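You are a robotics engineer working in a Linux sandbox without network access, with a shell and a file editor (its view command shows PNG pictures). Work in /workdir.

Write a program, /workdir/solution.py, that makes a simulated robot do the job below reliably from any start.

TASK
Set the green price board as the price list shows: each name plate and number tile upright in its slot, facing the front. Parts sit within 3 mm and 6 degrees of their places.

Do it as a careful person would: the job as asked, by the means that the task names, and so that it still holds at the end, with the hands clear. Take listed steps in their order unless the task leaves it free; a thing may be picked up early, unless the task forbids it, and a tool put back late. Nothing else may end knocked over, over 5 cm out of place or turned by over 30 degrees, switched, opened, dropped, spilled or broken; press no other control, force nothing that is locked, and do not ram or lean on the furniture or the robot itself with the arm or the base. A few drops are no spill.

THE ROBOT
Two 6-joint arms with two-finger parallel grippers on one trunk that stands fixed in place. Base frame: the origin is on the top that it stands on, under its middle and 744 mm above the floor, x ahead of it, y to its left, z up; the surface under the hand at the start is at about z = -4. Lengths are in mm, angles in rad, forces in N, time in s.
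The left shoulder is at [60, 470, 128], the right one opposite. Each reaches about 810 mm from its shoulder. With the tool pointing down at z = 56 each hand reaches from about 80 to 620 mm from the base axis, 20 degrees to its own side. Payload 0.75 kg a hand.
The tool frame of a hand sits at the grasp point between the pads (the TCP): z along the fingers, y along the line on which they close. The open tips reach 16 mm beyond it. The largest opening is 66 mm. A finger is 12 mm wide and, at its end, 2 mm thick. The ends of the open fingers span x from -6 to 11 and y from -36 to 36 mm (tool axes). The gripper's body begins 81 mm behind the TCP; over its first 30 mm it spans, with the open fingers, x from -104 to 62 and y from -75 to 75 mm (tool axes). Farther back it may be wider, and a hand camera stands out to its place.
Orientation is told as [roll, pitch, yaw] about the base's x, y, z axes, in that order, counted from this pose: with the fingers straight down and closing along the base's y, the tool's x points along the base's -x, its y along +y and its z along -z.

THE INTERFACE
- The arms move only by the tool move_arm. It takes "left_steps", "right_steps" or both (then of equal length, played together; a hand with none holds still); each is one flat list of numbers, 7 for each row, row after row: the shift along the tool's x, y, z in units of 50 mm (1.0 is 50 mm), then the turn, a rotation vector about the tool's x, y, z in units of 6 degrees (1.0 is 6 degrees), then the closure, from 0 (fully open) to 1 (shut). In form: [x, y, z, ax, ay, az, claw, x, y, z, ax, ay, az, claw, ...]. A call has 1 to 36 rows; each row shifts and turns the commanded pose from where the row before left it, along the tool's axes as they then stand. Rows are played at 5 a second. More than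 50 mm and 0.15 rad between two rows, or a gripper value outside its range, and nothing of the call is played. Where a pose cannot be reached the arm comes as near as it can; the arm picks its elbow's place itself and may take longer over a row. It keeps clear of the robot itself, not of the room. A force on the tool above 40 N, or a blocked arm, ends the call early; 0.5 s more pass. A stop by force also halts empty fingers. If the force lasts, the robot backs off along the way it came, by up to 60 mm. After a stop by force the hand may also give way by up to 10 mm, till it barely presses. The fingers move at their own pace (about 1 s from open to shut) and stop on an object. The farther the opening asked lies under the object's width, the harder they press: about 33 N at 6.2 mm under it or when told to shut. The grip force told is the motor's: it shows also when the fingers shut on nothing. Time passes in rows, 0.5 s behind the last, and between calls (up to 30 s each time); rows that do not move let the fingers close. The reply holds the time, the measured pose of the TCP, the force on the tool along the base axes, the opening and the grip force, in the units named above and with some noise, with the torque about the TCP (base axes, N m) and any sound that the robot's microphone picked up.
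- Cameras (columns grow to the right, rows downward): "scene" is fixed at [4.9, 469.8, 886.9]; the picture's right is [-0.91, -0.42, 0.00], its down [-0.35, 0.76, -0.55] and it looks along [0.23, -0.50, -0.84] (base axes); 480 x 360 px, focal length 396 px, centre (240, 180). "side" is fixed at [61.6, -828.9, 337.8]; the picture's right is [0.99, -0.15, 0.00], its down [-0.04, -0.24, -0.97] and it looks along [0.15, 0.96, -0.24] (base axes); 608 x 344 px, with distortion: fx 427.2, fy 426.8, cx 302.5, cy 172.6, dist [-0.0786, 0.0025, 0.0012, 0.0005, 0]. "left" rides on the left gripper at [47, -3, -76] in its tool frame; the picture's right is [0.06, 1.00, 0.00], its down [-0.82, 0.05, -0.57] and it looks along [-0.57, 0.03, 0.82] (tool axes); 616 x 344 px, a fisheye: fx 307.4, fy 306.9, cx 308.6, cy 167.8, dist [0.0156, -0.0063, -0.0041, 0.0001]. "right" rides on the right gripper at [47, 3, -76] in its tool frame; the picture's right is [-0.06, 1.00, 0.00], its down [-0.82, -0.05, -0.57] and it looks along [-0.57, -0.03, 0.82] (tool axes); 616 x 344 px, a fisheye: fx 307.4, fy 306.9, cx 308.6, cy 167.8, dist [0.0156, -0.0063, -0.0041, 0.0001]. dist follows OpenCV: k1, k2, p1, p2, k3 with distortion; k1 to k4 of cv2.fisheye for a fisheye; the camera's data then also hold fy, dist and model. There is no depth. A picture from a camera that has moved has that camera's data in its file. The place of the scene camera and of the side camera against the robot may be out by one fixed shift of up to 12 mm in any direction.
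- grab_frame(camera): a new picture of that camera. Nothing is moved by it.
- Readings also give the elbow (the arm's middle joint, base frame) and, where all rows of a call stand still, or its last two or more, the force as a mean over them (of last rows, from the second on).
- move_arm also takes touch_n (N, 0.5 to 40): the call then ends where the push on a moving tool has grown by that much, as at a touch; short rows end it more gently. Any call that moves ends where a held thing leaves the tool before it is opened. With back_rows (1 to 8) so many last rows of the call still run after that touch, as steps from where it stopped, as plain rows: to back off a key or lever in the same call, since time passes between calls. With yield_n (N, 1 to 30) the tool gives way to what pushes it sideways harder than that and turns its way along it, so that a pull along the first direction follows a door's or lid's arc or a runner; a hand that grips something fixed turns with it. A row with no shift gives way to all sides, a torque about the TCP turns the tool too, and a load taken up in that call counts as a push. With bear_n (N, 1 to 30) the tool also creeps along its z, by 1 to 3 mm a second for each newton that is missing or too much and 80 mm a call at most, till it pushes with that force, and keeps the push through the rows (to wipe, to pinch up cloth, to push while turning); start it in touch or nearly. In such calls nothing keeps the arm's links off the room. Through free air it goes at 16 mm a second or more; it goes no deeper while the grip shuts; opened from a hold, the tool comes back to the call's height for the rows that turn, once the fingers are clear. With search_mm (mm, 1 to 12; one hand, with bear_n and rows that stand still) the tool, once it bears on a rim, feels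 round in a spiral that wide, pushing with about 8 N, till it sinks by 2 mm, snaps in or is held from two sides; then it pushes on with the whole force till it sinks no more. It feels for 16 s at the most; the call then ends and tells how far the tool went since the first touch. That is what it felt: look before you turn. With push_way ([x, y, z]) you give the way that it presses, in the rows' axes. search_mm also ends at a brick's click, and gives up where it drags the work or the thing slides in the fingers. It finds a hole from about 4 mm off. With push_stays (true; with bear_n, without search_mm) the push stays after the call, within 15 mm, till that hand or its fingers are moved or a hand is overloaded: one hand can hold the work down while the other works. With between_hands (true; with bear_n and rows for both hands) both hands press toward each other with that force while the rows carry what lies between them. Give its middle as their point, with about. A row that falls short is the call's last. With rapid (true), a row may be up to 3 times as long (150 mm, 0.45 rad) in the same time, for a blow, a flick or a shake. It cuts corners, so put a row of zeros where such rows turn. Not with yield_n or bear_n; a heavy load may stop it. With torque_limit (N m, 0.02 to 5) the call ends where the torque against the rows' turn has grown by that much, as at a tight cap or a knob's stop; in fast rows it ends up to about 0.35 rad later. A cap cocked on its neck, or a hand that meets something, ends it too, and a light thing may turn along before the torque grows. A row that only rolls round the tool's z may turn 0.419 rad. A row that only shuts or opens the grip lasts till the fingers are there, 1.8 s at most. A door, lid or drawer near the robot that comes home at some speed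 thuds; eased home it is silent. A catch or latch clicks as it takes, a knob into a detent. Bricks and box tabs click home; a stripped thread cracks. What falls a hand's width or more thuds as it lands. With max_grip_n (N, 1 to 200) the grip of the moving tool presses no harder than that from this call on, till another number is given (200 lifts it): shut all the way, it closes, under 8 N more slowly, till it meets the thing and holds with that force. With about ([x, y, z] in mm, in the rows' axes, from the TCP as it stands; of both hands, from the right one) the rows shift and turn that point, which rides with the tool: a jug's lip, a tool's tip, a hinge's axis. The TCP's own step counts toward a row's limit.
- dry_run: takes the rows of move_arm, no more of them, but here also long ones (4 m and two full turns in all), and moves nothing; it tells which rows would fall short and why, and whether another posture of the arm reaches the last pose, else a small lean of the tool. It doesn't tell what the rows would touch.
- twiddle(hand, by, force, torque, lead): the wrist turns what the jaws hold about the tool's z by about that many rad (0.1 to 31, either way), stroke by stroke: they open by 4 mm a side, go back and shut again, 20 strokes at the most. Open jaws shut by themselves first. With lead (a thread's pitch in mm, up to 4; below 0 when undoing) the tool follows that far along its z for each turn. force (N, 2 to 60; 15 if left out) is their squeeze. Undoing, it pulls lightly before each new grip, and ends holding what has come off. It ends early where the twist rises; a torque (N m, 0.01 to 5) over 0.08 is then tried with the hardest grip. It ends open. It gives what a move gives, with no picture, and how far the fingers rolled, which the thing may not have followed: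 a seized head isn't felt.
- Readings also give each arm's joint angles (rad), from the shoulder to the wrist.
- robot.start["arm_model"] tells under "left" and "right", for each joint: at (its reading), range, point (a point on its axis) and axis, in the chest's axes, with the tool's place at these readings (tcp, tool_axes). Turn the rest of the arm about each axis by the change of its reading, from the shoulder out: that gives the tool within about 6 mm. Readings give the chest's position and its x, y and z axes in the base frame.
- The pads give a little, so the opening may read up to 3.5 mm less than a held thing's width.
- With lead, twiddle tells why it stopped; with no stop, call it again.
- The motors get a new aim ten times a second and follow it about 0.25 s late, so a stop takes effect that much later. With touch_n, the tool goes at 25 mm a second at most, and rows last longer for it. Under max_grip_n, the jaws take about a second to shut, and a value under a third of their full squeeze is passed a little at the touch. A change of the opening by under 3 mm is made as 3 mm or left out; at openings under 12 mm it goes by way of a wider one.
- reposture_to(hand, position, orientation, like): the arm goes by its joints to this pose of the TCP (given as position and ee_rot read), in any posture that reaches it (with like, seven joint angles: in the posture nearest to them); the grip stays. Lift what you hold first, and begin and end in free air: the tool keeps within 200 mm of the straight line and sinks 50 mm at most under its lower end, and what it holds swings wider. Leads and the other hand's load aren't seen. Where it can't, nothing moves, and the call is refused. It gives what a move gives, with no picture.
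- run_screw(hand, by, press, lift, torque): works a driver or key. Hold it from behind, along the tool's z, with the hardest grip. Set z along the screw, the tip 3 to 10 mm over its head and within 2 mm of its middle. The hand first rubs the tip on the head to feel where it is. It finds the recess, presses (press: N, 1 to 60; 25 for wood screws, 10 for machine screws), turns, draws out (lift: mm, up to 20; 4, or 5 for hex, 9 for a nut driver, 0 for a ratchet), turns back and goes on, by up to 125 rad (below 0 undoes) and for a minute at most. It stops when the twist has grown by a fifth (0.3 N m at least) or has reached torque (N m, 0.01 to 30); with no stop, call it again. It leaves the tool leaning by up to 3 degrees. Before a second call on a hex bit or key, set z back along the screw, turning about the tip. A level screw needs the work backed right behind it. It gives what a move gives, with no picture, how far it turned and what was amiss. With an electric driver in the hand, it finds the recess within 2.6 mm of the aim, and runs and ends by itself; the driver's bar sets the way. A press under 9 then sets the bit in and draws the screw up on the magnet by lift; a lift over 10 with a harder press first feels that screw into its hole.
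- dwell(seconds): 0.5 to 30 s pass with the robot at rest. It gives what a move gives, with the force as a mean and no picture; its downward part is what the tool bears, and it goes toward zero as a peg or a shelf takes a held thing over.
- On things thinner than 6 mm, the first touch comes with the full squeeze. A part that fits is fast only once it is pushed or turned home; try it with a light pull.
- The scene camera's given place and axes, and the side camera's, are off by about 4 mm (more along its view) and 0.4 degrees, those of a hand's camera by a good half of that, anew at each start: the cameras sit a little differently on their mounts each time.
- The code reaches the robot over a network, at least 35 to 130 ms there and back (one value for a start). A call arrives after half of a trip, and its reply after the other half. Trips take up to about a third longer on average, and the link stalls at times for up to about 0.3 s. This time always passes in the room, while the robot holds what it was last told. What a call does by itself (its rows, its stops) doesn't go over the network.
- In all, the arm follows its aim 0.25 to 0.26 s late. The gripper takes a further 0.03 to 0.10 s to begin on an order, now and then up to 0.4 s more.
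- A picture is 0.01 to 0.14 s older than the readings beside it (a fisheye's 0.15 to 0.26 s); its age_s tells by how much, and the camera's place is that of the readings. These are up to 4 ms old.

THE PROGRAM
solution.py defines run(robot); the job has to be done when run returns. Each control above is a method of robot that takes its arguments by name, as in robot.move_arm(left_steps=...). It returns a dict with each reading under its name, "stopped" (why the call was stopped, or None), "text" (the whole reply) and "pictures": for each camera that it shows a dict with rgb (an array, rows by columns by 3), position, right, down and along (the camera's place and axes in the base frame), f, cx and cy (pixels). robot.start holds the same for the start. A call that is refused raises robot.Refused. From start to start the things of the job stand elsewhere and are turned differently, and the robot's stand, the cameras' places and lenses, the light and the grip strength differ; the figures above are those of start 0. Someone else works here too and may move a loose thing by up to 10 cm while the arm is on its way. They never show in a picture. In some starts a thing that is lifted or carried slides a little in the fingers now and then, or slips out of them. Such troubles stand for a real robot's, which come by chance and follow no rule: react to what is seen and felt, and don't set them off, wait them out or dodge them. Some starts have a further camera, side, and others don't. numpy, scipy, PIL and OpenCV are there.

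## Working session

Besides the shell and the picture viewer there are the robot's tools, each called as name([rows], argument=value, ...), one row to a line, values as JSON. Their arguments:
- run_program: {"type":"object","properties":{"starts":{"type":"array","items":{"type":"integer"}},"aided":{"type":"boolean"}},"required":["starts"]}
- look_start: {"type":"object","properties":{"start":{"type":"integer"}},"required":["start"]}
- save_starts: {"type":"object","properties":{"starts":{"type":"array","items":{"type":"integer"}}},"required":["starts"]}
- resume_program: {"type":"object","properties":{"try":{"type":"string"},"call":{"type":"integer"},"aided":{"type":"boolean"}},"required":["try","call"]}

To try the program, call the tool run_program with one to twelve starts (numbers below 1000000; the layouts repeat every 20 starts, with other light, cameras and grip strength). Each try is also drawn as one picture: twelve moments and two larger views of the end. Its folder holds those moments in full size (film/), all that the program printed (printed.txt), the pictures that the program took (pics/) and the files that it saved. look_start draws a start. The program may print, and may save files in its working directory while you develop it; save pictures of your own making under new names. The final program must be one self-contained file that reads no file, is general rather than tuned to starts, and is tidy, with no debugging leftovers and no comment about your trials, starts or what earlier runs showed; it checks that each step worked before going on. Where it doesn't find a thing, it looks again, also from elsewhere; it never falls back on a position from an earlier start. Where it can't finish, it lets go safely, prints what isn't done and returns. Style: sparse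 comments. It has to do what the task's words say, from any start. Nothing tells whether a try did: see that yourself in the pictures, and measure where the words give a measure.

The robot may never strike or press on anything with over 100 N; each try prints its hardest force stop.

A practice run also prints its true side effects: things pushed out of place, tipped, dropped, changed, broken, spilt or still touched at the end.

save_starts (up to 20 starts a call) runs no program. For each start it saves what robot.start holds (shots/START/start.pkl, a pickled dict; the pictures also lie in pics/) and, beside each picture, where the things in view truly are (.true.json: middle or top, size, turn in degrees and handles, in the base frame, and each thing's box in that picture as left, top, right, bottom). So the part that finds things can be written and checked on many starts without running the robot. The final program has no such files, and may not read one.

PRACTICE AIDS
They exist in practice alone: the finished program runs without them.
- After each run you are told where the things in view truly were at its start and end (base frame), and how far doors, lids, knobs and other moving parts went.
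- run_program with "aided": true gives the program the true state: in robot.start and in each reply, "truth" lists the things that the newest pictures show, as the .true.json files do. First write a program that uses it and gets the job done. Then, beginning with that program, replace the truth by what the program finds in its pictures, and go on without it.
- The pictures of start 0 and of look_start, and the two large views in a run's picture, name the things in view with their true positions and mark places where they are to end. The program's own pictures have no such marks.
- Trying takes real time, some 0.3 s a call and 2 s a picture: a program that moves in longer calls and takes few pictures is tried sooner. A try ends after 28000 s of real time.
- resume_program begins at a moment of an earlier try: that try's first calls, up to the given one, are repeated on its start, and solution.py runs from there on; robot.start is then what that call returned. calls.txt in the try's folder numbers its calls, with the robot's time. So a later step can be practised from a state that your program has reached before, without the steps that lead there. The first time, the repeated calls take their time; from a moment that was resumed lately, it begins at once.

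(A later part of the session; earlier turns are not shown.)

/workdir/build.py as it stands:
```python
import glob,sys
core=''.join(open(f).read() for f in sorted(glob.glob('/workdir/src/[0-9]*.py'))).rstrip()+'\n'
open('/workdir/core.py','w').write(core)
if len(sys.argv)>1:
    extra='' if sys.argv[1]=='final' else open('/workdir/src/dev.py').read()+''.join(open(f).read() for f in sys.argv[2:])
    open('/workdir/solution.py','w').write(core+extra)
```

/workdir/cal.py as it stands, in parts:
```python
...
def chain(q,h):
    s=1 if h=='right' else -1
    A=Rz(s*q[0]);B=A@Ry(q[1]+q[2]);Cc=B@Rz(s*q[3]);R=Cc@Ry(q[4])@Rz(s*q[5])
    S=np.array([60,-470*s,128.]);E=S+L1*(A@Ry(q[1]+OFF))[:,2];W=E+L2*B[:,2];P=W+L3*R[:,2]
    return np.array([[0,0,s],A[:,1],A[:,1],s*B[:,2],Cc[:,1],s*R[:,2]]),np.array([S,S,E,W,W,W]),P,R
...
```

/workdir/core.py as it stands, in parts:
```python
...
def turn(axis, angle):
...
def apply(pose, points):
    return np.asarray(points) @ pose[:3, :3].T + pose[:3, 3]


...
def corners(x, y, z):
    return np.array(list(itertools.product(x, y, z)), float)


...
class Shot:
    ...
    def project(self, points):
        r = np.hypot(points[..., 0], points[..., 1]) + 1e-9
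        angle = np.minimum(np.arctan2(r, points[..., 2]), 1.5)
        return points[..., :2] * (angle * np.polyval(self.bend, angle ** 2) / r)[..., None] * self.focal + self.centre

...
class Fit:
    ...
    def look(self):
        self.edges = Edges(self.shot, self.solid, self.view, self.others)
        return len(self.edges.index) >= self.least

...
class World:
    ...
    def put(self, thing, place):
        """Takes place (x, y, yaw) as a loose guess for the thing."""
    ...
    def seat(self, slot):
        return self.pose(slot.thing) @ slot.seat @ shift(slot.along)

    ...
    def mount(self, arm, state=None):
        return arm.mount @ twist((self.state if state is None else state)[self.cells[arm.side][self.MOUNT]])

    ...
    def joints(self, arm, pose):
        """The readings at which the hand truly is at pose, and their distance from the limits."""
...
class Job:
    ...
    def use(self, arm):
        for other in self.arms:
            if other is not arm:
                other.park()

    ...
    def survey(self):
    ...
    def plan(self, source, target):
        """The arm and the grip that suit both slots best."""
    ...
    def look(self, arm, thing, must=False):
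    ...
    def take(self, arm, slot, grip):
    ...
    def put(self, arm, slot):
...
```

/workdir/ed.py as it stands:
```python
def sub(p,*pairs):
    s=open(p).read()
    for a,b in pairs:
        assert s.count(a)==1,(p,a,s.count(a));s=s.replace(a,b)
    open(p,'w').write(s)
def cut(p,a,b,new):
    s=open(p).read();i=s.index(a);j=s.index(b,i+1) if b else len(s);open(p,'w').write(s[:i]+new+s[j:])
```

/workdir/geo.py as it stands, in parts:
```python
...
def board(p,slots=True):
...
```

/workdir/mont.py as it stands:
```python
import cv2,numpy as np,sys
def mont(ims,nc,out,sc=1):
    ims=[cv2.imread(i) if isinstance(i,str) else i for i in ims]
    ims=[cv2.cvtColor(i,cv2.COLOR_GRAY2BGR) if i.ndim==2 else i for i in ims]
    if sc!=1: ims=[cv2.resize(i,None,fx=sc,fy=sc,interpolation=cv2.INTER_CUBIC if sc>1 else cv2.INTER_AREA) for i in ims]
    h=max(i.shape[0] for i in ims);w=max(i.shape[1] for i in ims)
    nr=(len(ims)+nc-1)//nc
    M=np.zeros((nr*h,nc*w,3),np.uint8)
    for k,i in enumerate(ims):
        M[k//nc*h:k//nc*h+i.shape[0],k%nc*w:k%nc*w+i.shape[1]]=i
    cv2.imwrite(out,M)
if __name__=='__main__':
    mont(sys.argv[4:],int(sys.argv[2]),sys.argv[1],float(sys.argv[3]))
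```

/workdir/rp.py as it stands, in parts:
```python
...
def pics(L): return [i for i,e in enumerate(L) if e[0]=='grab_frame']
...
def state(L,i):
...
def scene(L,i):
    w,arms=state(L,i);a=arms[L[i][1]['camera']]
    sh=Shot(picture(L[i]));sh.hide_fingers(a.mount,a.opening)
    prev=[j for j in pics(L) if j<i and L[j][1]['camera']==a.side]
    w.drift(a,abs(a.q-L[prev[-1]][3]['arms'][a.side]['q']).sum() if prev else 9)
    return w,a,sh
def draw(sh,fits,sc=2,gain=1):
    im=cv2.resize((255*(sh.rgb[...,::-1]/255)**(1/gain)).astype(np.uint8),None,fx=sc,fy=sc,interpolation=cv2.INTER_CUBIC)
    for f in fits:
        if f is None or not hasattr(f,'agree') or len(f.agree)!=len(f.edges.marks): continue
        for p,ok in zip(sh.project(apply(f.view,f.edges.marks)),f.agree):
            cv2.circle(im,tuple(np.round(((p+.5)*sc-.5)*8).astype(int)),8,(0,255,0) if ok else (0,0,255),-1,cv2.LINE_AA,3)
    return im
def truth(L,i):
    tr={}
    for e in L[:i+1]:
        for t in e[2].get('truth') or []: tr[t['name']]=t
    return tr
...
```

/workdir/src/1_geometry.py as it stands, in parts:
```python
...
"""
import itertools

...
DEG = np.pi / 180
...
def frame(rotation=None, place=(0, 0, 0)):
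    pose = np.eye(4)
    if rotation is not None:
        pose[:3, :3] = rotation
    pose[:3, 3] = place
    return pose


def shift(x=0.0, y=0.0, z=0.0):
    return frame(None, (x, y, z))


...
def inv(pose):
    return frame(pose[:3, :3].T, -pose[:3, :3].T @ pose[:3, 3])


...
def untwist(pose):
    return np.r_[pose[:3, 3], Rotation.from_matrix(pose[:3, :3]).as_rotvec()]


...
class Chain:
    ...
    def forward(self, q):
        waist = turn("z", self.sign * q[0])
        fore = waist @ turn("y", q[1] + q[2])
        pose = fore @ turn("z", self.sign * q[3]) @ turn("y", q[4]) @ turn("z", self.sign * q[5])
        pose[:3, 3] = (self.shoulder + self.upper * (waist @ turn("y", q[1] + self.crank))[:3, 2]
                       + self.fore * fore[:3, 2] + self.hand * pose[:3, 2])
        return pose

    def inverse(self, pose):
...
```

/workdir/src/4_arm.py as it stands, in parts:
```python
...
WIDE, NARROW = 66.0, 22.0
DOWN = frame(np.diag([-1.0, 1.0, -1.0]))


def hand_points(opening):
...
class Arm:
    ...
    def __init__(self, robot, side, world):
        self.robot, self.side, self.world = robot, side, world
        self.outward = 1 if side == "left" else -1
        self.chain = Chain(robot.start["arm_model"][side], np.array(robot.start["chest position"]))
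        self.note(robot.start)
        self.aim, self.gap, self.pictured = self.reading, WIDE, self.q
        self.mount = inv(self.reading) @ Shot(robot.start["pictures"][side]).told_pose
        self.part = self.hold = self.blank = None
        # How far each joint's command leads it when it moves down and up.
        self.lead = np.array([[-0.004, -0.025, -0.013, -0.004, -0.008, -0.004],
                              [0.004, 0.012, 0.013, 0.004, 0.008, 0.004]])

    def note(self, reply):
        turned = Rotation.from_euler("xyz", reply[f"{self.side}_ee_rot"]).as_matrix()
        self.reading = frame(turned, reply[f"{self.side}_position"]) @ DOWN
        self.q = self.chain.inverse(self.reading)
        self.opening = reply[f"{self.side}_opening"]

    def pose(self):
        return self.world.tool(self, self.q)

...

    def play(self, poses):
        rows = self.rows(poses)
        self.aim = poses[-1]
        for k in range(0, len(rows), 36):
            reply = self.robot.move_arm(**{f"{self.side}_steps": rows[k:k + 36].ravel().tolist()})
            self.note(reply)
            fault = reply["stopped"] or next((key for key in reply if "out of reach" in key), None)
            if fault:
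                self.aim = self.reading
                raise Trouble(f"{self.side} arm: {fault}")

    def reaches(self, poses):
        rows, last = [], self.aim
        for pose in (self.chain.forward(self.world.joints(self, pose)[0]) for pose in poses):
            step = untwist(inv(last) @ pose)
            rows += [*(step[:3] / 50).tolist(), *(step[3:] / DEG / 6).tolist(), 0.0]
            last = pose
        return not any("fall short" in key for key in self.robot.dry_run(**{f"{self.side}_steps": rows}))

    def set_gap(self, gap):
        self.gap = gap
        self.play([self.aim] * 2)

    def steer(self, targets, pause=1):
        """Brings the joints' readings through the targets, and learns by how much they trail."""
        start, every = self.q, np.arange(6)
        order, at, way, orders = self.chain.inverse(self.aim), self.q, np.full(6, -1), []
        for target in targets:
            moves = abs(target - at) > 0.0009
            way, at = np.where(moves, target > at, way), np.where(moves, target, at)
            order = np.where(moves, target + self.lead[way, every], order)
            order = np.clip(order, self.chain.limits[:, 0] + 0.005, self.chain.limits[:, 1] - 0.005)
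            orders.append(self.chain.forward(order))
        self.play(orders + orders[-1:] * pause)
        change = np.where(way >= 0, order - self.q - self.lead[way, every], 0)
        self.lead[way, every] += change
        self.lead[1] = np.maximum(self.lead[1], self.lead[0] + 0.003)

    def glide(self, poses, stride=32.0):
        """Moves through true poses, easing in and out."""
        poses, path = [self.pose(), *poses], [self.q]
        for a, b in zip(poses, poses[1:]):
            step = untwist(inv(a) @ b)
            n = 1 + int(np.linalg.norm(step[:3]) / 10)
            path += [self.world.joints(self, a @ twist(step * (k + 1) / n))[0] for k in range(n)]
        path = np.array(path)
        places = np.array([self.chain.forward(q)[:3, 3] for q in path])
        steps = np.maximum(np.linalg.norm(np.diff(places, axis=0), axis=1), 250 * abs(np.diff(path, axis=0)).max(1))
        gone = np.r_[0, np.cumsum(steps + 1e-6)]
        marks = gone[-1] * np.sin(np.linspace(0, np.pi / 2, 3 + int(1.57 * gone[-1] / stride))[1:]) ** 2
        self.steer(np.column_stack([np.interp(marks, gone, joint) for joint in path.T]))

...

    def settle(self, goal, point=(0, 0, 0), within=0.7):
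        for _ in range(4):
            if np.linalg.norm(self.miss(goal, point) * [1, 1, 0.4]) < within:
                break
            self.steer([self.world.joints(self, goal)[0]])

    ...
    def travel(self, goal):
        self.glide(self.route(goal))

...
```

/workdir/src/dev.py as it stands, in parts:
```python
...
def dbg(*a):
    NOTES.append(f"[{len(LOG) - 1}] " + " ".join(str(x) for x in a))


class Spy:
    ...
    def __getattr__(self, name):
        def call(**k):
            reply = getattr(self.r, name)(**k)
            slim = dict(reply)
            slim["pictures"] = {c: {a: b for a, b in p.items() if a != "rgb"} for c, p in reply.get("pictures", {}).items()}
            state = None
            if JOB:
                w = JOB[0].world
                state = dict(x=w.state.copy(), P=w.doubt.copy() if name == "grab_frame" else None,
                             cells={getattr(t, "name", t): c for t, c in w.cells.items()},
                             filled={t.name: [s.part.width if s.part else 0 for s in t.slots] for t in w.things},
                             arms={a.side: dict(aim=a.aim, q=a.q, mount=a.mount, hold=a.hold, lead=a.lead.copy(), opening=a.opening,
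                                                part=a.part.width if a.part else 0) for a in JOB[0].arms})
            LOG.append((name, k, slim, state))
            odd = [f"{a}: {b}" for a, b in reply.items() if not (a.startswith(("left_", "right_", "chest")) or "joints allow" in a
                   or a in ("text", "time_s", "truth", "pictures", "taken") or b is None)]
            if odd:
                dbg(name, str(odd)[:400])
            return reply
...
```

```bash
cd /workdir && cat > e.py <<'E'
from ed import *
p='src/4_arm.py'
sub(p,('''DOWN = frame(np.diag([-1.0, 1.0, -1.0]))
''','''DOWN = frame(np.diag([-1.0, 1.0, -1.0]))
FRICTION = np.array([0.002, 0.01, 0.006, 0.0025, 0.0035, 0.003])
'''),
('''        # How far each joint's command leads it when it moves down and up.
        self.lead = np.array([[-0.004, -0.025, -0.013, -0.004, -0.008, -0.004],
                              [0.004, 0.012, 0.013, 0.004, 0.008, 0.004]])
''','''        self.bias = np.array([0, 0.011, 0, 0, 0, 0])
'''),
('''        self.opening = reply[f"{self.side}_opening"]
''','''        self.opening, self.reply = reply[f"{self.side}_opening"], reply

    def align(self):
        """Makes the commanded pose, from which all rows count, a known one."""
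        told = {key: list(self.reply[f"{self.side}_{key}"]) for key in ("position", "ee_rot", "joint angles")}
        self.aim = self.reading
        with contextlib.suppress(self.robot.Refused):
            self.note(self.robot.reposture_to(hand=self.side, position=told["position"],
                                              orientation=told["ee_rot"], like=told["joint angles"]))
'''),
('''    def play(self, poses):''','''    def play(self, poses, **options):'''),
('''rows[k:k + 36].ravel().tolist()})''','''rows[k:k + 36].ravel().tolist()}, **options)'''),
('''    def glide(self, poses, stride=32.0):''','''    def glide(self, poses, stride=32.0, free=True):'''),
('''for joint in path.T]))''','''for joint in path.T]), free)'''),
)
cut(p,'    def reaches(','    def set_gap','''    def reaches(self, poses):
        stops = [self.q] + [self.world.joints(self, pose)[0] for pose in poses]
        path = [self.aim] + [self.chain.forward(q) for a, b in zip(stops, stops[1:])
                             for q in np.linspace(a, b, 2 + int(abs(b - a).max()))[1:]]
        steps = np.array([untwist(inv(a) @ b) for a, b in zip(path, path[1:])])
        rows = np.c_[steps[:, :3] / 50, steps[:, 3:] / DEG / 6, np.zeros(len(steps))]
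        return not any("fall short" in key for key in self.robot.dry_run(**{f"{self.side}_steps": rows.ravel().tolist()}))

''')
cut(p,'    def steer(','    def glide','''    def steer(self, targets, free=True):
        """Brings the joints' readings through the targets; in free air it learns by how much they trail."""
        order, at, moved, orders = self.chain.inverse(self.aim), self.q, np.zeros(6, bool), []
        for target in targets:
            way, moves = np.sign(target - at), abs(target - at) > 0.0009
            load = self.chain.load(target) * [0, 0.001, 0, 0, 0, 0]
            order = np.where(moves, target + self.bias - 3 * load + way * (FRICTION + 1.3 * abs(load)), order)
            order = np.clip(order, self.chain.limits[:, 0] + 0.005, self.chain.limits[:, 1] - 0.005)
            orders.append(self.chain.forward(order))
            at, moved = np.where(moves, target, at), moved | moves
        self.play(orders + orders[-1:])
        if free:
            self.bias += 0.5 * moved * np.clip(at - self.q, -0.015, 0.015)

''')
sub('src/1_geometry.py',('import itertools','import contextlib\nimport itertools'))
sub('src/dev.py',('lead=a.lead.copy()','bias=a.bias.copy()'))
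sub(p,('within=0.7','within=0.9'),('[1, 1, 0.4]','[1, 1, 0.3]'))
E
python3 e.py
cat > src/x3.py <<'E'


def dev_main(job):
    for a in job.arms:
        a.align()
    job.survey()
    w = job.world
    B = w.board.slots
    for src, slot in ((w.tiles.slots[0], B[2]), (w.plates.slots[3], B[4])):
        arm, grip = job.plan(src, slot)
        job.use(arm)
        job.take(arm, src, grip)

        def above(height, dx=0, dy=0):
            return w.seat(slot) @ shift(dx, dy, height) @ inv(arm.hold)

        def foot():
            return (inv(w.seat(slot)) @ arm.pose() @ arm.hold)[:3, 3] - [0, 0, slot.depth]

        def F():
            return np.array(arm.reply[arm.side + "_contact_force"])
        arm.travel(above(70))
        job.look(arm, slot.thing)
        arm.glide([above(58), above(slot.depth + 8)], 14)
        for off in ((0, 0), (2, 0), (-2, 0), (0, 2), (0, -2), (2, 2)):
            for method in "AB":
                arm.settle(above(slot.depth + 8), arm.hold[:3, 3], 1.5)
                job.look(arm, slot.thing)
                arm.settle(above(slot.depth + 3, *off), arm.hold[:3, 3])
                t0 = arm.reply["time_s"]
                try:
                    if method == "A":
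                        way = (inv(arm.pose())[:3, :3] @ [0, 0, -1]).tolist()
                        arm.glide([above(slot.depth, *off)], 4, False)
                        f0 = foot()
                        arm.play([arm.aim] * 3, bear_n=6, search_mm=4, push_way=way)
                        dbg("RES A", off, f0, foot(), F(), round(arm.reply["time_s"] - t0), arm.reply["text"][-300:].replace("\n", "|"))
                        arm.aim = arm.reading
                    else:
                        arm.glide([above(slot.depth - 5, *off)], 4, False)
                        f0, F0, tr = foot(), F(), []
                        for k in range(12):
                            if foot()[2] < -3.3:
                                break
                            ang = np.linspace(k, k + 1, 4)[1:] * np.pi / 2
                            r = 2.0 + 0.25 * ang
                            arm.steer([w.joints(arm, above(slot.depth - 5, off[0] + a * np.cos(b), off[1] + a * np.sin(b)))[0] for a, b in zip(r, ang)], False)
                            tr.append(np.r_[foot(), F()])
                        f = foot()
                        if f[2] < -3.3:
                            arm.glide([above(-1, *f[:2])], 4, False)
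                        dbg("RES B", off, f0, F0, len(tr), foot(), F(), "\n", np.array(tr))
                except Trouble as e:
                    dbg("RES", method, off, e, foot(), F())
                arm.glide([shift(z=8 - foot()[2]) @ arm.pose()], 5, False)
                if method == "A":
                    arm.glide([shift(z=35) @ arm.pose()], 12, False)
                    arm.align()
                    arm.glide([above(slot.depth + 40), above(slot.depth + 8)], 14)
        job.put(arm, slot)
E
python3 build.py dev src/x3.py
```

```text
(no output)
```

run_program(starts=[0,2], aided=true)

```text
start 0: the program ran to its end; ended at 530 s after 309 calls; force stops 0; side effects: none; picture: runs/010_start0/film.png
truly, at the start (base frame, mm): price board middle [312.0, 19.0, 56.0], turned -99.0 degrees; kiwi name plate middle [369.0, 284.0, 59.0], turned -96.0 degrees; number zero tile middle [247.0, -206.0, 29.0], turned -106.0 degrees; number seven tile middle [323.0, -275.0, 49.0], turned -106.0 degrees; number five tile middle [266.0, -307.0, 39.0], turned -106.0 degrees; avocado name plate middle [232.0, 298.0, 29.0], turned -96.0 degrees; number one tile middle [222.0, -294.0, 29.0], turned -106.0 degrees; number four tile middle [279.0, -262.0, 39.0], turned -106.0 degrees; number eight tile middle [311.0, -319.0, 49.0], turned -106.0 degrees; lime name plate middle [278.0, 293.0, 39.0], turned -96.0 degrees; number zero tile middle [234.0, -250.0, 29.0], turned -106.0 degrees; number five tile middle [254.0, -351.0, 39.0], turned -106.0 degrees; number nine tile middle [298.0, -363.0, 49.0], turned -106.0 degrees; price list middle [525.0, 81.0, 129.0], turned -96.0 degrees; number six tile middle [335.0, -230.0, 49.0], turned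 -106.0 degrees; number three tile middle [291.0, -218.0, 39.0], turned -106.0 degrees
truly, at the end (base frame, mm): price board middle [312.0, 19.0, 56.0], turned -99.0 degrees; kiwi name plate middle [325.0, 102.0, 73.0], turned -99.0 degrees; number zero tile middle [249.0, -60.0, 43.0], turned -99.0 degrees; number seven tile middle [323.0, -275.0, 49.0], turned -106.0 degrees; number five tile middle [266.0, -307.0, 39.0], turned -106.0 degrees; avocado name plate middle [232.0, 298.0, 29.0], turned -96.0 degrees; number one tile middle [222.0, -294.0, 29.0], turned -106.0 degrees; number four tile middle [279.0, -262.0, 39.0], turned -106.0 degrees; number eight tile middle [311.0, -319.0, 49.0], turned -106.0 degrees; lime name plate middle [278.0, 293.0, 39.0], turned -96.0 degrees; number zero tile middle [234.0, -250.0, 29.0], turned -106.0 degrees; number five tile middle [254.0, -351.0, 39.0], turned -106.0 degrees; number nine tile middle [298.0, -363.0, 49.0], turned -106.0 degrees; lemon name plate middle [323.0, 288.0, 49.0], turned -96.0 degrees; plate holder middle [300.0, 291.0, 20.0], turned -96.0 degrees; price list middle [525.0, 81.0, 129.0], turned -96.0 degrees
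calls 310 cpu 18

start 2: the program ran to its end; ended at 619 s after 338 calls; force stops 0; side effects: none; picture: runs/010_start2/film.png
truly, at the start (base frame, mm): price board middle [306.0, 15.0, 57.0], turned -105.0 degrees; kiwi name plate middle [492.0, 333.0, 60.0], turned -94.0 degrees; number zero tile middle [327.0, -208.0, 30.0], turned -102.0 degrees; number seven tile middle [408.0, -273.0, 50.0], turned -102.0 degrees; number five tile middle [353.0, -308.0, 40.0], turned -102.0 degrees; avocado name plate middle [354.0, 342.0, 30.0], turned -94.0 degrees; number one tile middle [308.0, -298.0, 30.0], turned -102.0 degrees; number four tile middle [363.0, -263.0, 40.0], turned -102.0 degrees; number eight tile middle [398.0, -318.0, 50.0], turned -102.0 degrees; lime name plate middle [400.0, 339.0, 40.0], turned -94.0 degrees; number zero tile middle [318.0, -253.0, 30.0], turned -102.0 degrees; number five tile middle [343.0, -353.0, 40.0], turned -102.0 degrees; number nine tile middle [388.0, -363.0, 50.0], turned -102.0 degrees; number three tile middle [372.0, -218.0, 40.0], turned -102.0 degrees; number six tile middle [417.0, -228.0, 50.0], turned -102.0 degrees; number two tile middle [298.0, -343.0, 30.0], turned -102.0 degrees
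truly, at the end (base frame, mm): price board middle [306.0, 15.0, 57.0], turned -105.0 degrees; kiwi name plate middle [329.0, 98.0, 67.0], turned -106.0 degrees; number zero tile middle [234.0, -58.0, 44.0], turned -105.0 degrees; number seven tile middle [408.0, -273.0, 50.0], turned -102.0 degrees; number five tile middle [353.0, -308.0, 40.0], turned -102.0 degrees; avocado name plate middle [354.0, 342.0, 30.0], turned -94.0 degrees; number one tile middle [308.0, -298.0, 30.0], turned -102.0 degrees; number four tile middle [363.0, -263.0, 40.0], turned -102.0 degrees; number eight tile middle [398.0, -318.0, 50.0], turned -102.0 degrees; lime name plate middle [400.0, 339.0, 40.0], turned -94.0 degrees; number zero tile middle [318.0, -253.0, 30.0], turned -102.0 degrees; number five tile middle [343.0, -353.0, 40.0], turned -102.0 degrees; number nine tile middle [388.0, -363.0, 50.0], turned -102.0 degrees; lemon name plate middle [446.0, 336.0, 50.0], turned -94.0 degrees; plate holder middle [423.0, 338.0, 21.0], turned -94.0 degrees; number two tile middle [298.0, -343.0, 30.0], turned -102.0 degrees
calls 339 cpu 27
```

```bash
cd /workdir && grep -h "RES" runs/010_start0/notes.txt | sed 's/ [^ ]*|.*//' | cut -c1-150; grep -h "move_arm\|repost" runs/010_start0/notes.txt | cut -c1-260 | head -14; echo;  grep -h "RES" runs/010_start2/notes.txt | sed 's/ [^ ]*|.*//'| cut -c1-150; grep -h "move_arm\|repost" runs/010_start2/notes.txt | cut -c1-200 | head -14
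```

```text
[44] RES A (0, 0) right arm: stopped in row 3 (right hand): it sank and bears again, or is held from two sides; the commanded pose is now the measured
[53] RES B (0, 0) [-0.1 -0.6 -2.6] [-1.1 -1.8  9.7] 1 [  0.5   0.1 -14.6] [-0.5  0.5  4.4] 
[63] RES A (2, 0) [1.6 0.5 0.6] [  0.4  -0.4 -14.8] [ 0.8 -6.7  9.7] 20 0.0, 1.653, 0.073, 1.007,
[74] RES B (2, 0) [ 2.7  0.5 -1.7] [-1.5 -1.   7. ] 2 [ -0.4  -0.5 -14.4] [1.6 1.  1.7] 
[82] RES A (-2, 0) right arm: stopped in row 3 (right hand): it sank and bears again, or is held from two sides; the commanded pose is now the measure
[96] RES B (-2, 0) [-2.3  0.5 -1.7] [-1.4 -2.  13.8] 5 [ -1.2  -0.  -14.1] [ 0.4 -0.4  7.4] 
[102] RES A (0, 2) right arm: stopped in row 3 (right hand): it sank and bears again, or is held from two sides; the commanded pose is now the measure
[116] RES B (0, 2) [-1.8  0.2 -4.7] [0.2 1.  2.8] 0 [ -2.    0.3 -14.1] [-0.4 -4.   9.8] 
[125] RES A (0, -2) right arm: stopped in row 3 (right hand): it sank and bears again, or is held from two sides; the commanded pose is now the measur
[133] RES B (0, -2) [-1.3 -0.9 -3.6] [1.2 1.4 2.3] 0 [ -2.4  -0.8 -13.8] [2.1 1.2 1.1] 
[140] RES A (2, 2) [ 3.6  1.9 -0.4] [-3.9 -1.  -9.6] [ -0.2 -11.8  10. ] 19 0.0, 1.602, 0.056, 1.059,
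[152] RES B (2, 2) [ 0.7  0.8 -1.5] [-2.3  1.3  6.4] 1 [-0.6  0.7 -9. ] [-1.3  3.8 13.1] 
[186] RES A (0, 0) left arm: stopped in row 3 (left hand): it sank and bears again, or is held from two sides; the commanded pose is now the measured 
[200] RES B (0, 0) [ 0.  -1.2 -3.1] [ 2.1 -0.4  1.5] 1 [ -1.3  -0.2 -12.9] [ 0.9 -1.6 10.9] 
[207] RES A (2, 0) left arm: stopped in row 3 (left hand): it sank and bears again, or is held from two sides; the commanded pose is now the measured 
[216] RES B (2, 0) [ 3.3 -0.3 -4.7] [-0.9  1.   1.1] 0 [  4.9  -0.3 -11.2] [-0.6  1.  13.7] 
[223] RES A (-2, 0) [-1.  -0.2  0.4] [  5.6  -1.3 -10.9] [ 0.6 -2.2 10. ] 20 19, 0.0, 1.602, 0.051, 1.976,
[232] RES B (-2, 0) [-1.6 -0.4 -4.8] [-0.4 -1.2  1.8] 0 [ -1.4  -0.5 -12.1] [-0.3  0.  11.4] 
[241] RES A (0, 2) left arm: stopped in row 3 (left hand): it sank and bears again, or is held from two sides; the commanded pose is now the measured 
[255] RES B (0, 2) [ 1.8  2.9 -0.8] [ 0.5  0.2 14.3] 6 [ -0.9  -0.4 -14.9] [-1.2 -1.2  2.2] 
[262] RES A (0, -2) left arm: stopped in row 3 (left hand): it sank and bears again, or is held from two sides; the commanded pose is now the measured
[272] RES B (0, -2) [ 0.4 -1.3 -4.4] [ 2.2 -1.7  1.8] 0 [  1.6  -0.3 -11.4] [0.6 0.5 3.9] 
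[277] RES A (2, 2) left arm: stopped in row 3 (left hand): it sank and bears again, or is held from two sides; the commanded pose is now the measured 
[293] RES B (2, 2) [ 3.2  2.9 -0.3] [-0.1  0.6  9. ] 4 [  5.2   0.  -10.8] [-1.5  3.1  5.9] 
[44] move_arm ['stopped: stopped in row 3 (right hand): it sank and bears again, or is held from two sides; the commanded pose is now the measured one', 'the right tool went since the first touch: [0.1, -0.5, -12.5]', 'stopped in row 3 (right hand): it sank an
[63] move_arm ['the right tool went since the first touch: [-1.3, 0.5, -0.1]']
[82] move_arm ['stopped: stopped in row 3 (right hand): it sank and bears again, or is held from two sides; the commanded pose is now the measured one', 'the right tool went since the first touch: [-0.7, -3.2, -14.2]', 'stopped in row 3 (right hand): it sank a
[102] move_arm ['stopped: stopped in row 3 (right hand): it sank and bears again, or is held from two sides; the commanded pose is now the measured one', 'the right tool went since the first touch: [-1.5, -1.9, -13.2]', 'stopped in row 3 (right hand): it sank 
[125] move_arm ['stopped: stopped in row 3 (right hand): it sank and bears again, or is held from two sides; the commanded pose is now the measured one', 'the right tool went since the first touch: [0.0, -0.7, -11.9]', 'stopped in row 3 (right hand): it sank a
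[140] move_arm ['the right tool went since the first touch: [-2.6, 7.4, -8.8]']
[186] move_arm ['stopped: stopped in row 3 (left hand): it sank and bears again, or is held from two sides; the commanded pose is now the measured one', 'the left tool went since the first touch: [-0.4, 3.2, -10.2]', 'stopped in row 3 (left hand): it sank and 
[207] move_arm ['stopped: stopped in row 3 (left hand): it sank and bears again, or is held from two sides; the commanded pose is now the measured one', 'the left tool went since the first touch: [-0.6, 0.2, -6.5]', 'stopped in row 3 (left hand): it sank and b
[223] move_arm ['the left tool went since the first touch: [-2.7, -2.1, -0.4]']
[241] move_arm ['stopped: stopped in row 3 (left hand): it sank and bears again, or is held from two sides; the commanded pose is now the measured one', 'the left tool went since the first touch: [-2.4, -3.5, -13.7]', 'stopped in row 3 (left hand): it sank and
[262] move_arm ['stopped: stopped in row 3 (left hand): it sank and bears again, or is held from two sides; the commanded pose is now the measured one', 'the left tool went since the first touch: [0.9, 2.1, -8.1]', 'stopped in row 3 (left hand): it sank and be
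[277] move_arm ['stopped: stopped in row 3 (left hand): it sank and bears again, or is held from two sides; the commanded pose is now the measured one', 'the left tool went since the first touch: [-2.3, -0.9, -13.9]', 'stopped in row 3 (left hand): it sank and

[65] RES A (0, 0) right arm: stopped in row 3 (right hand): it sank and bears again, or is held from two sides; the commanded pose is now the measured
[78] RES B (0, 0) [-1.6 -0.3 -3. ] [-0.1  3.7  3.5] 1 [ -3.1  -0.4 -13.6] [-1.6 -3.2  4.7] 
[85] RES A (2, 0) [1.1 0.2 0.1] [-2.8  0.4 -7.3] [ 0.6 13.3  7.1] 19 0.0, 1.634, 0.058, 1.061,
[97] RES B (2, 0) [ 2.4  0.1 -5.8] [-1.4  0.3  1.6] 0 [-0.8 -0.2 -7.8] [-0.5  2.3 11. ] 
[105] RES A (-2, 0) right arm: stopped in row 3 (right hand): it sank and bears again, or is held from two sides; the commanded pose is now the measur
[116] RES B (-2, 0) [-2.1 -1.1 -5.1] [-0.4 -1.1  1.2] 0 [-3.3 -1.1 -9.8] [-1.1 -4.  15.7] 
[123] RES A (0, 2) right arm: stopped in row 3 (right hand): it sank and bears again, or is held from two sides; the commanded pose is now the measure
[140] RES B (0, 2) [-1.3  2.2  0.2] [-0.9  0.5 14.4] 8 [ 2.  -0.7 -6.6] [-0.7  1.3 11.9] 
[148] RES A (0, -2) [ 1.8 -0.2 -1. ] [ -3.1   0.5 -10.4] [-1.9  6.9  8.6] 19 0.0, 1.607, 0.072, 1.093,
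[160] RES B (0, -2) [ 0.1 -1.  -4.9] [0.8 0.  1.4] 0 [ -2.7  -0.9 -10. ] [0.2 0.5 8.2] 
[166] RES A (2, 2) right arm: stopped in row 3 (right hand): it sank and bears again, or is held from two sides; the commanded pose is now the measure
[178] RES B (2, 2) [ 0.8  2.3 -0.4] [-0.2 -0.7 10. ] 4 [ 0.4 -0.7 -8.4] [0.4 1.8 9.1] 
[209] RES A (0, 0) left arm: stopped in row 3 (left hand): it sank and bears again, or is held from two sides; the commanded pose is now the measured 
[220] RES B (0, 0) [ 1.1 -0.6 -5.5] [0.9 0.5 1.2] 0 [  2.9  -0.1 -10.9] [-1.7  1.9 15.2] 
[230] RES A (2, 0) [1.5 0.2 1.9] [  5.   -1.2 -10.5] [12.3 -8.6  4.6] 20 3, -0.204, 0.0, 1.614, 0.017, 2.014,
[240] RES B (2, 0) [ 2.  -0.5 -4.5] [-0.8 -0.2  1.3] 0 [  2.7  -0.4 -11.6] [0.  0.5 7.5] 
[249] RES A (-2, 0) [-0.8  0.6  1.2] [ -1.7  -0.3 -16.7] [-10.2   9.6  11.2] 20 04, 0.0, 1.614, 0.017, 2.014,
[258] RES B (-2, 0) [-1.4  0.1 -2.7] [-1.2 -0.8  4. ] 1 [ -1.9   0.3 -12.8] [-2.5  3.8  5. ] 
[265] RES A (0, 2) left arm: stopped in row 3 (left hand): it sank and bears again, or is held from two sides; the commanded pose is now the measured 
[283] RES B (0, 2) [1.8 4.1 0.9] [ 0.2 -1.4  8.6] 7 [ -0.8  -0.4 -12.2] [0.6 3.2 6. ] 
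[291] RES A (0, -2) [ 0.7 -2.8  0.5] [ -0.8   0.  -15.9] [2.3 3.2 9.2] 20 204, 0.0, 1.614, 0.017, 2.014,
[300] RES B (0, -2) [ 1.1 -1.6 -3.5] [ 1.  -0.7  1.1] 0 [ -0.8   0.1 -12.1] [0.5 4.5 5.3] 
[307] RES A (2, 2) left arm: stopped in row 3 (left hand): it sank and bears again, or is held from two sides; the commanded pose is now the measured 
[324] RES B (2, 2) [ 2.7  2.8 -1.1] [-0.5 -0.2  3.1] 8 [  6.8   0.1 -10.2] [-2.2  2.8  6.1] 
[65] move_arm ['stopped: stopped in row 3 (right hand): it sank and bears again, or is held from two sides; the commanded pose is now the measured one', 'the right tool went since the first touch: [0.
[85] move_arm ['the right tool went since the first touch: [1.0, 2.1, -4.7]']
[105] move_arm ['stopped: stopped in row 3 (right hand): it sank and bears again, or is held from two sides; the commanded pose is now the measured one', 'the right tool went since the first touch: [-
[123] move_arm ['stopped: stopped in row 3 (right hand): it sank and bears again, or is held from two sides; the commanded pose is now the measured one', 'the right tool went since the first touch: [-
[148] move_arm ['the right tool went since the first touch: [2.4, 3.3, -2.5]']
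[166] move_arm ['stopped: stopped in row 3 (right hand): it sank and bears again, or is held from two sides; the commanded pose is now the measured one', 'the right tool went since the first touch: [0
[209] move_arm ['stopped: stopped in row 3 (left hand): it sank and bears again, or is held from two sides; the commanded pose is now the measured one', 'the left tool went since the first touch: [0.6
[230] move_arm ['the left tool went since the first touch: [-2.9, 1.0, -0.9]']
[249] move_arm ['the left tool went since the first touch: [1.4, -0.9, -3.7]']
[265] move_arm ['stopped: stopped in row 3 (left hand): it sank and bears again, or is held from two sides; the commanded pose is now the measured one', 'the left tool went since the first touch: [-1.
[291] move_arm ['the left tool went since the first touch: [0.9, 1.3, -2.7]']
[307] move_arm ['stopped: stopped in row 3 (left hand): it sank and bears again, or is held from two sides; the commanded pose is now the measured one', 'the left tool went since the first touch: [-1.
```

```bash
cd /workdir && cat > t.py <<'E'
from rp import *
for name in sys.argv[1:]:
  L=load(name)
  print(name)
  for i in pics(L):
    st=L[i][3]['arms'][L[i][1]['camera']]
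    if not st['part']: continue
    w,arms=state(L,i);a=arms[L[i][1]['camera']]
    c=apply(a.pose()@a.hold,[0,0,26])
    tr=[t for t in L[i][2]['truth'] if 'tile' in t['name'] or 'name' in t['name']]
    t=min(tr,key=lambda t:np.linalg.norm(np.array(t['middle'])-c))
    b=truth(L,i)['price board'];Bt=shift(*b['middle'])@shift(z=-60)@turn('z',b['turned']*DEG) if 'turned' in b else None
    print(i,st['opening'],c,t if i<45 else {k:v for k,v in t.items() if k not in('name','box')})
E
python3 t.py 010_start0 | cut -c1-250
```

```text
010_start0Traceback (most recent call last):
  File "/workdir/t.py", line 11, in <module>
    t=min(tr,key=lambda t:np.linalg.norm(np.array(t['middle'])-c))
  File "/workdir/t.py", line 11, in <lambda>
    t=min(tr,key=lambda t:np.linalg.norm(np.array(t['middle'])-c))
                                                  ~^^^^^^^^^^
KeyError: 'middle'
```

View /workdir/runs/010_start0/film.png

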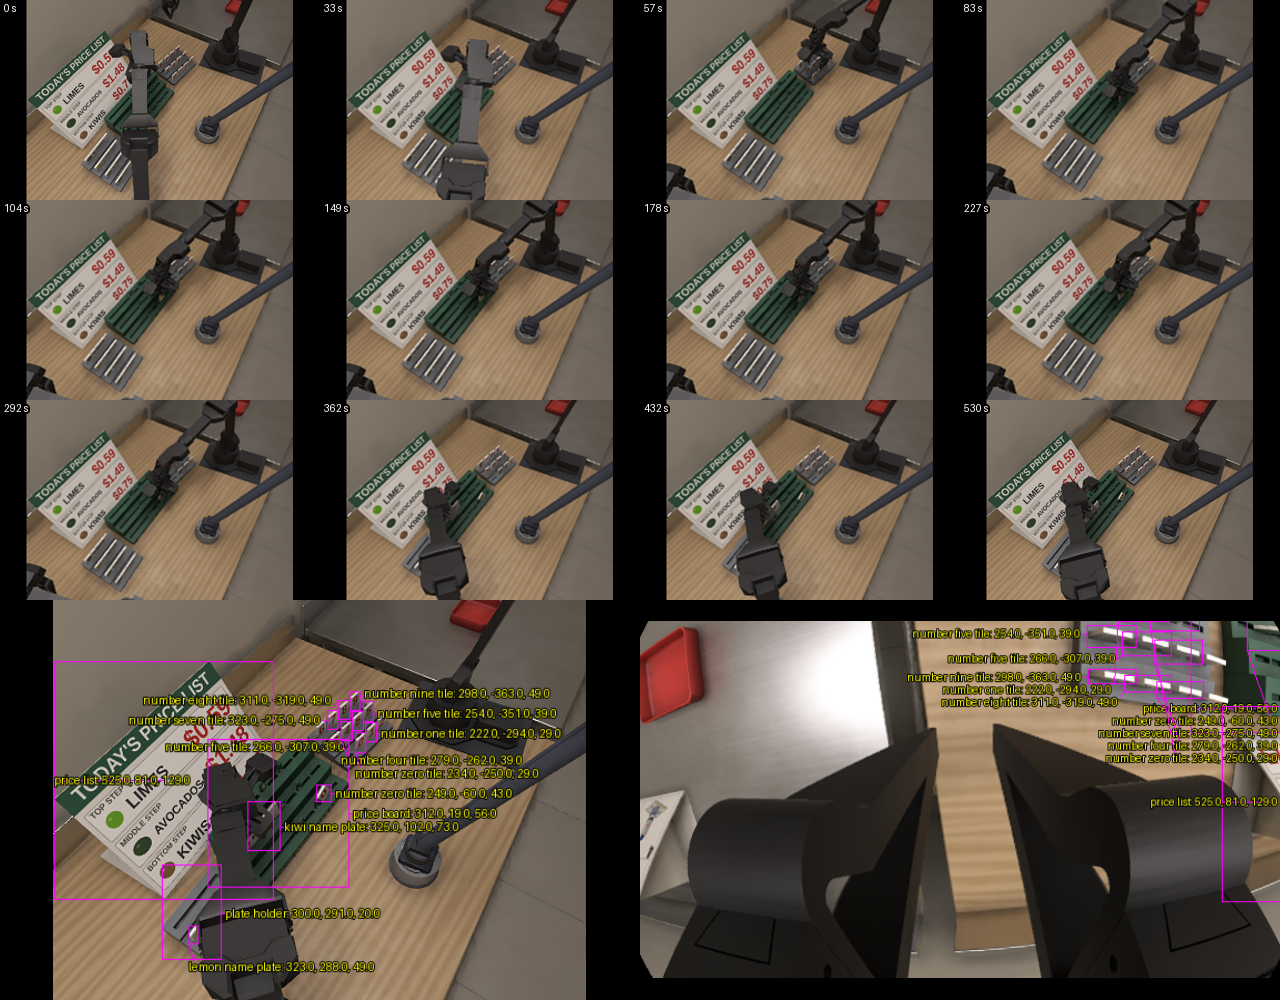

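```bash
cd /workdir && cat > t.py <<'E'
from rp import *
L=load(sys.argv[1]);ims=[]
print(L[40][2].get('truth') or [e[2]['truth'][:3] for e in L[40:50] if e[2].get('truth')][0])
for i in pics(L):
    if i<36: continue
    w,a,sh=scene(L,i)
    im=draw(sh,[],2,1.3)
    if a.part:
        v=inv(w.mount(a))@a.hold;h=a.part.width/2
        for p in sh.project(apply(v,corners([-h,h],[-3,3],[0,52]))): cv2.circle(im,tuple(np.round((p+.5)*2).astype(int)),2,(0,0,255),-1)
    im=im[40:,500:730].copy();cv2.putText(im,str(i),(5,20),0,.6,(0,255,255),2);ims.append(cv2.resize(im,None,fx=.62,fy=.62,interpolation=cv2.INTER_AREA))
mont(ims,13,'v/m.png')
E
python3 t.py 010_start0 | cut -c1-700
```

```text
[{'name': 'price board', 'centre': [312.0, 19.0, 56.0], 'size': [324.0, 150.0, 120.0], 'yaw': -99.0, 'tilt': 0, 'foot_top_z': [-4.0, 116.0]}, {'name': 'kiwi name plate', 'centre': [369.0, 284.0, 59.0], 'size': [130.0, 6.0, 52.0], 'yaw': -96.0, 'tilt': 0, 'foot_top_z': [33.0, 85.0]}, {'name': 'number zero tile', 'centre': [249.0, -58.0, 51.0], 'size': [34.0, 6.0, 52.0], 'yaw': -99.0, 'tilt': 0, 'foot_top_z': [25.0, 77.0]}, {'name': 'number seven tile', 'centre': [323.0, -275.0, 49.0], 'size': [34.0, 6.0, 52.0], 'yaw': -106.0, 'tilt': 0, 'foot_top_z': [23.0, 75.0]}, {'name': 'number five tile', 'centre': [266.0, -307.0, 39.0], 'size': [34.0, 6.0, 52.0], 'yaw': -106.0, 'tilt': 0, 'foot_top_z': 
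```

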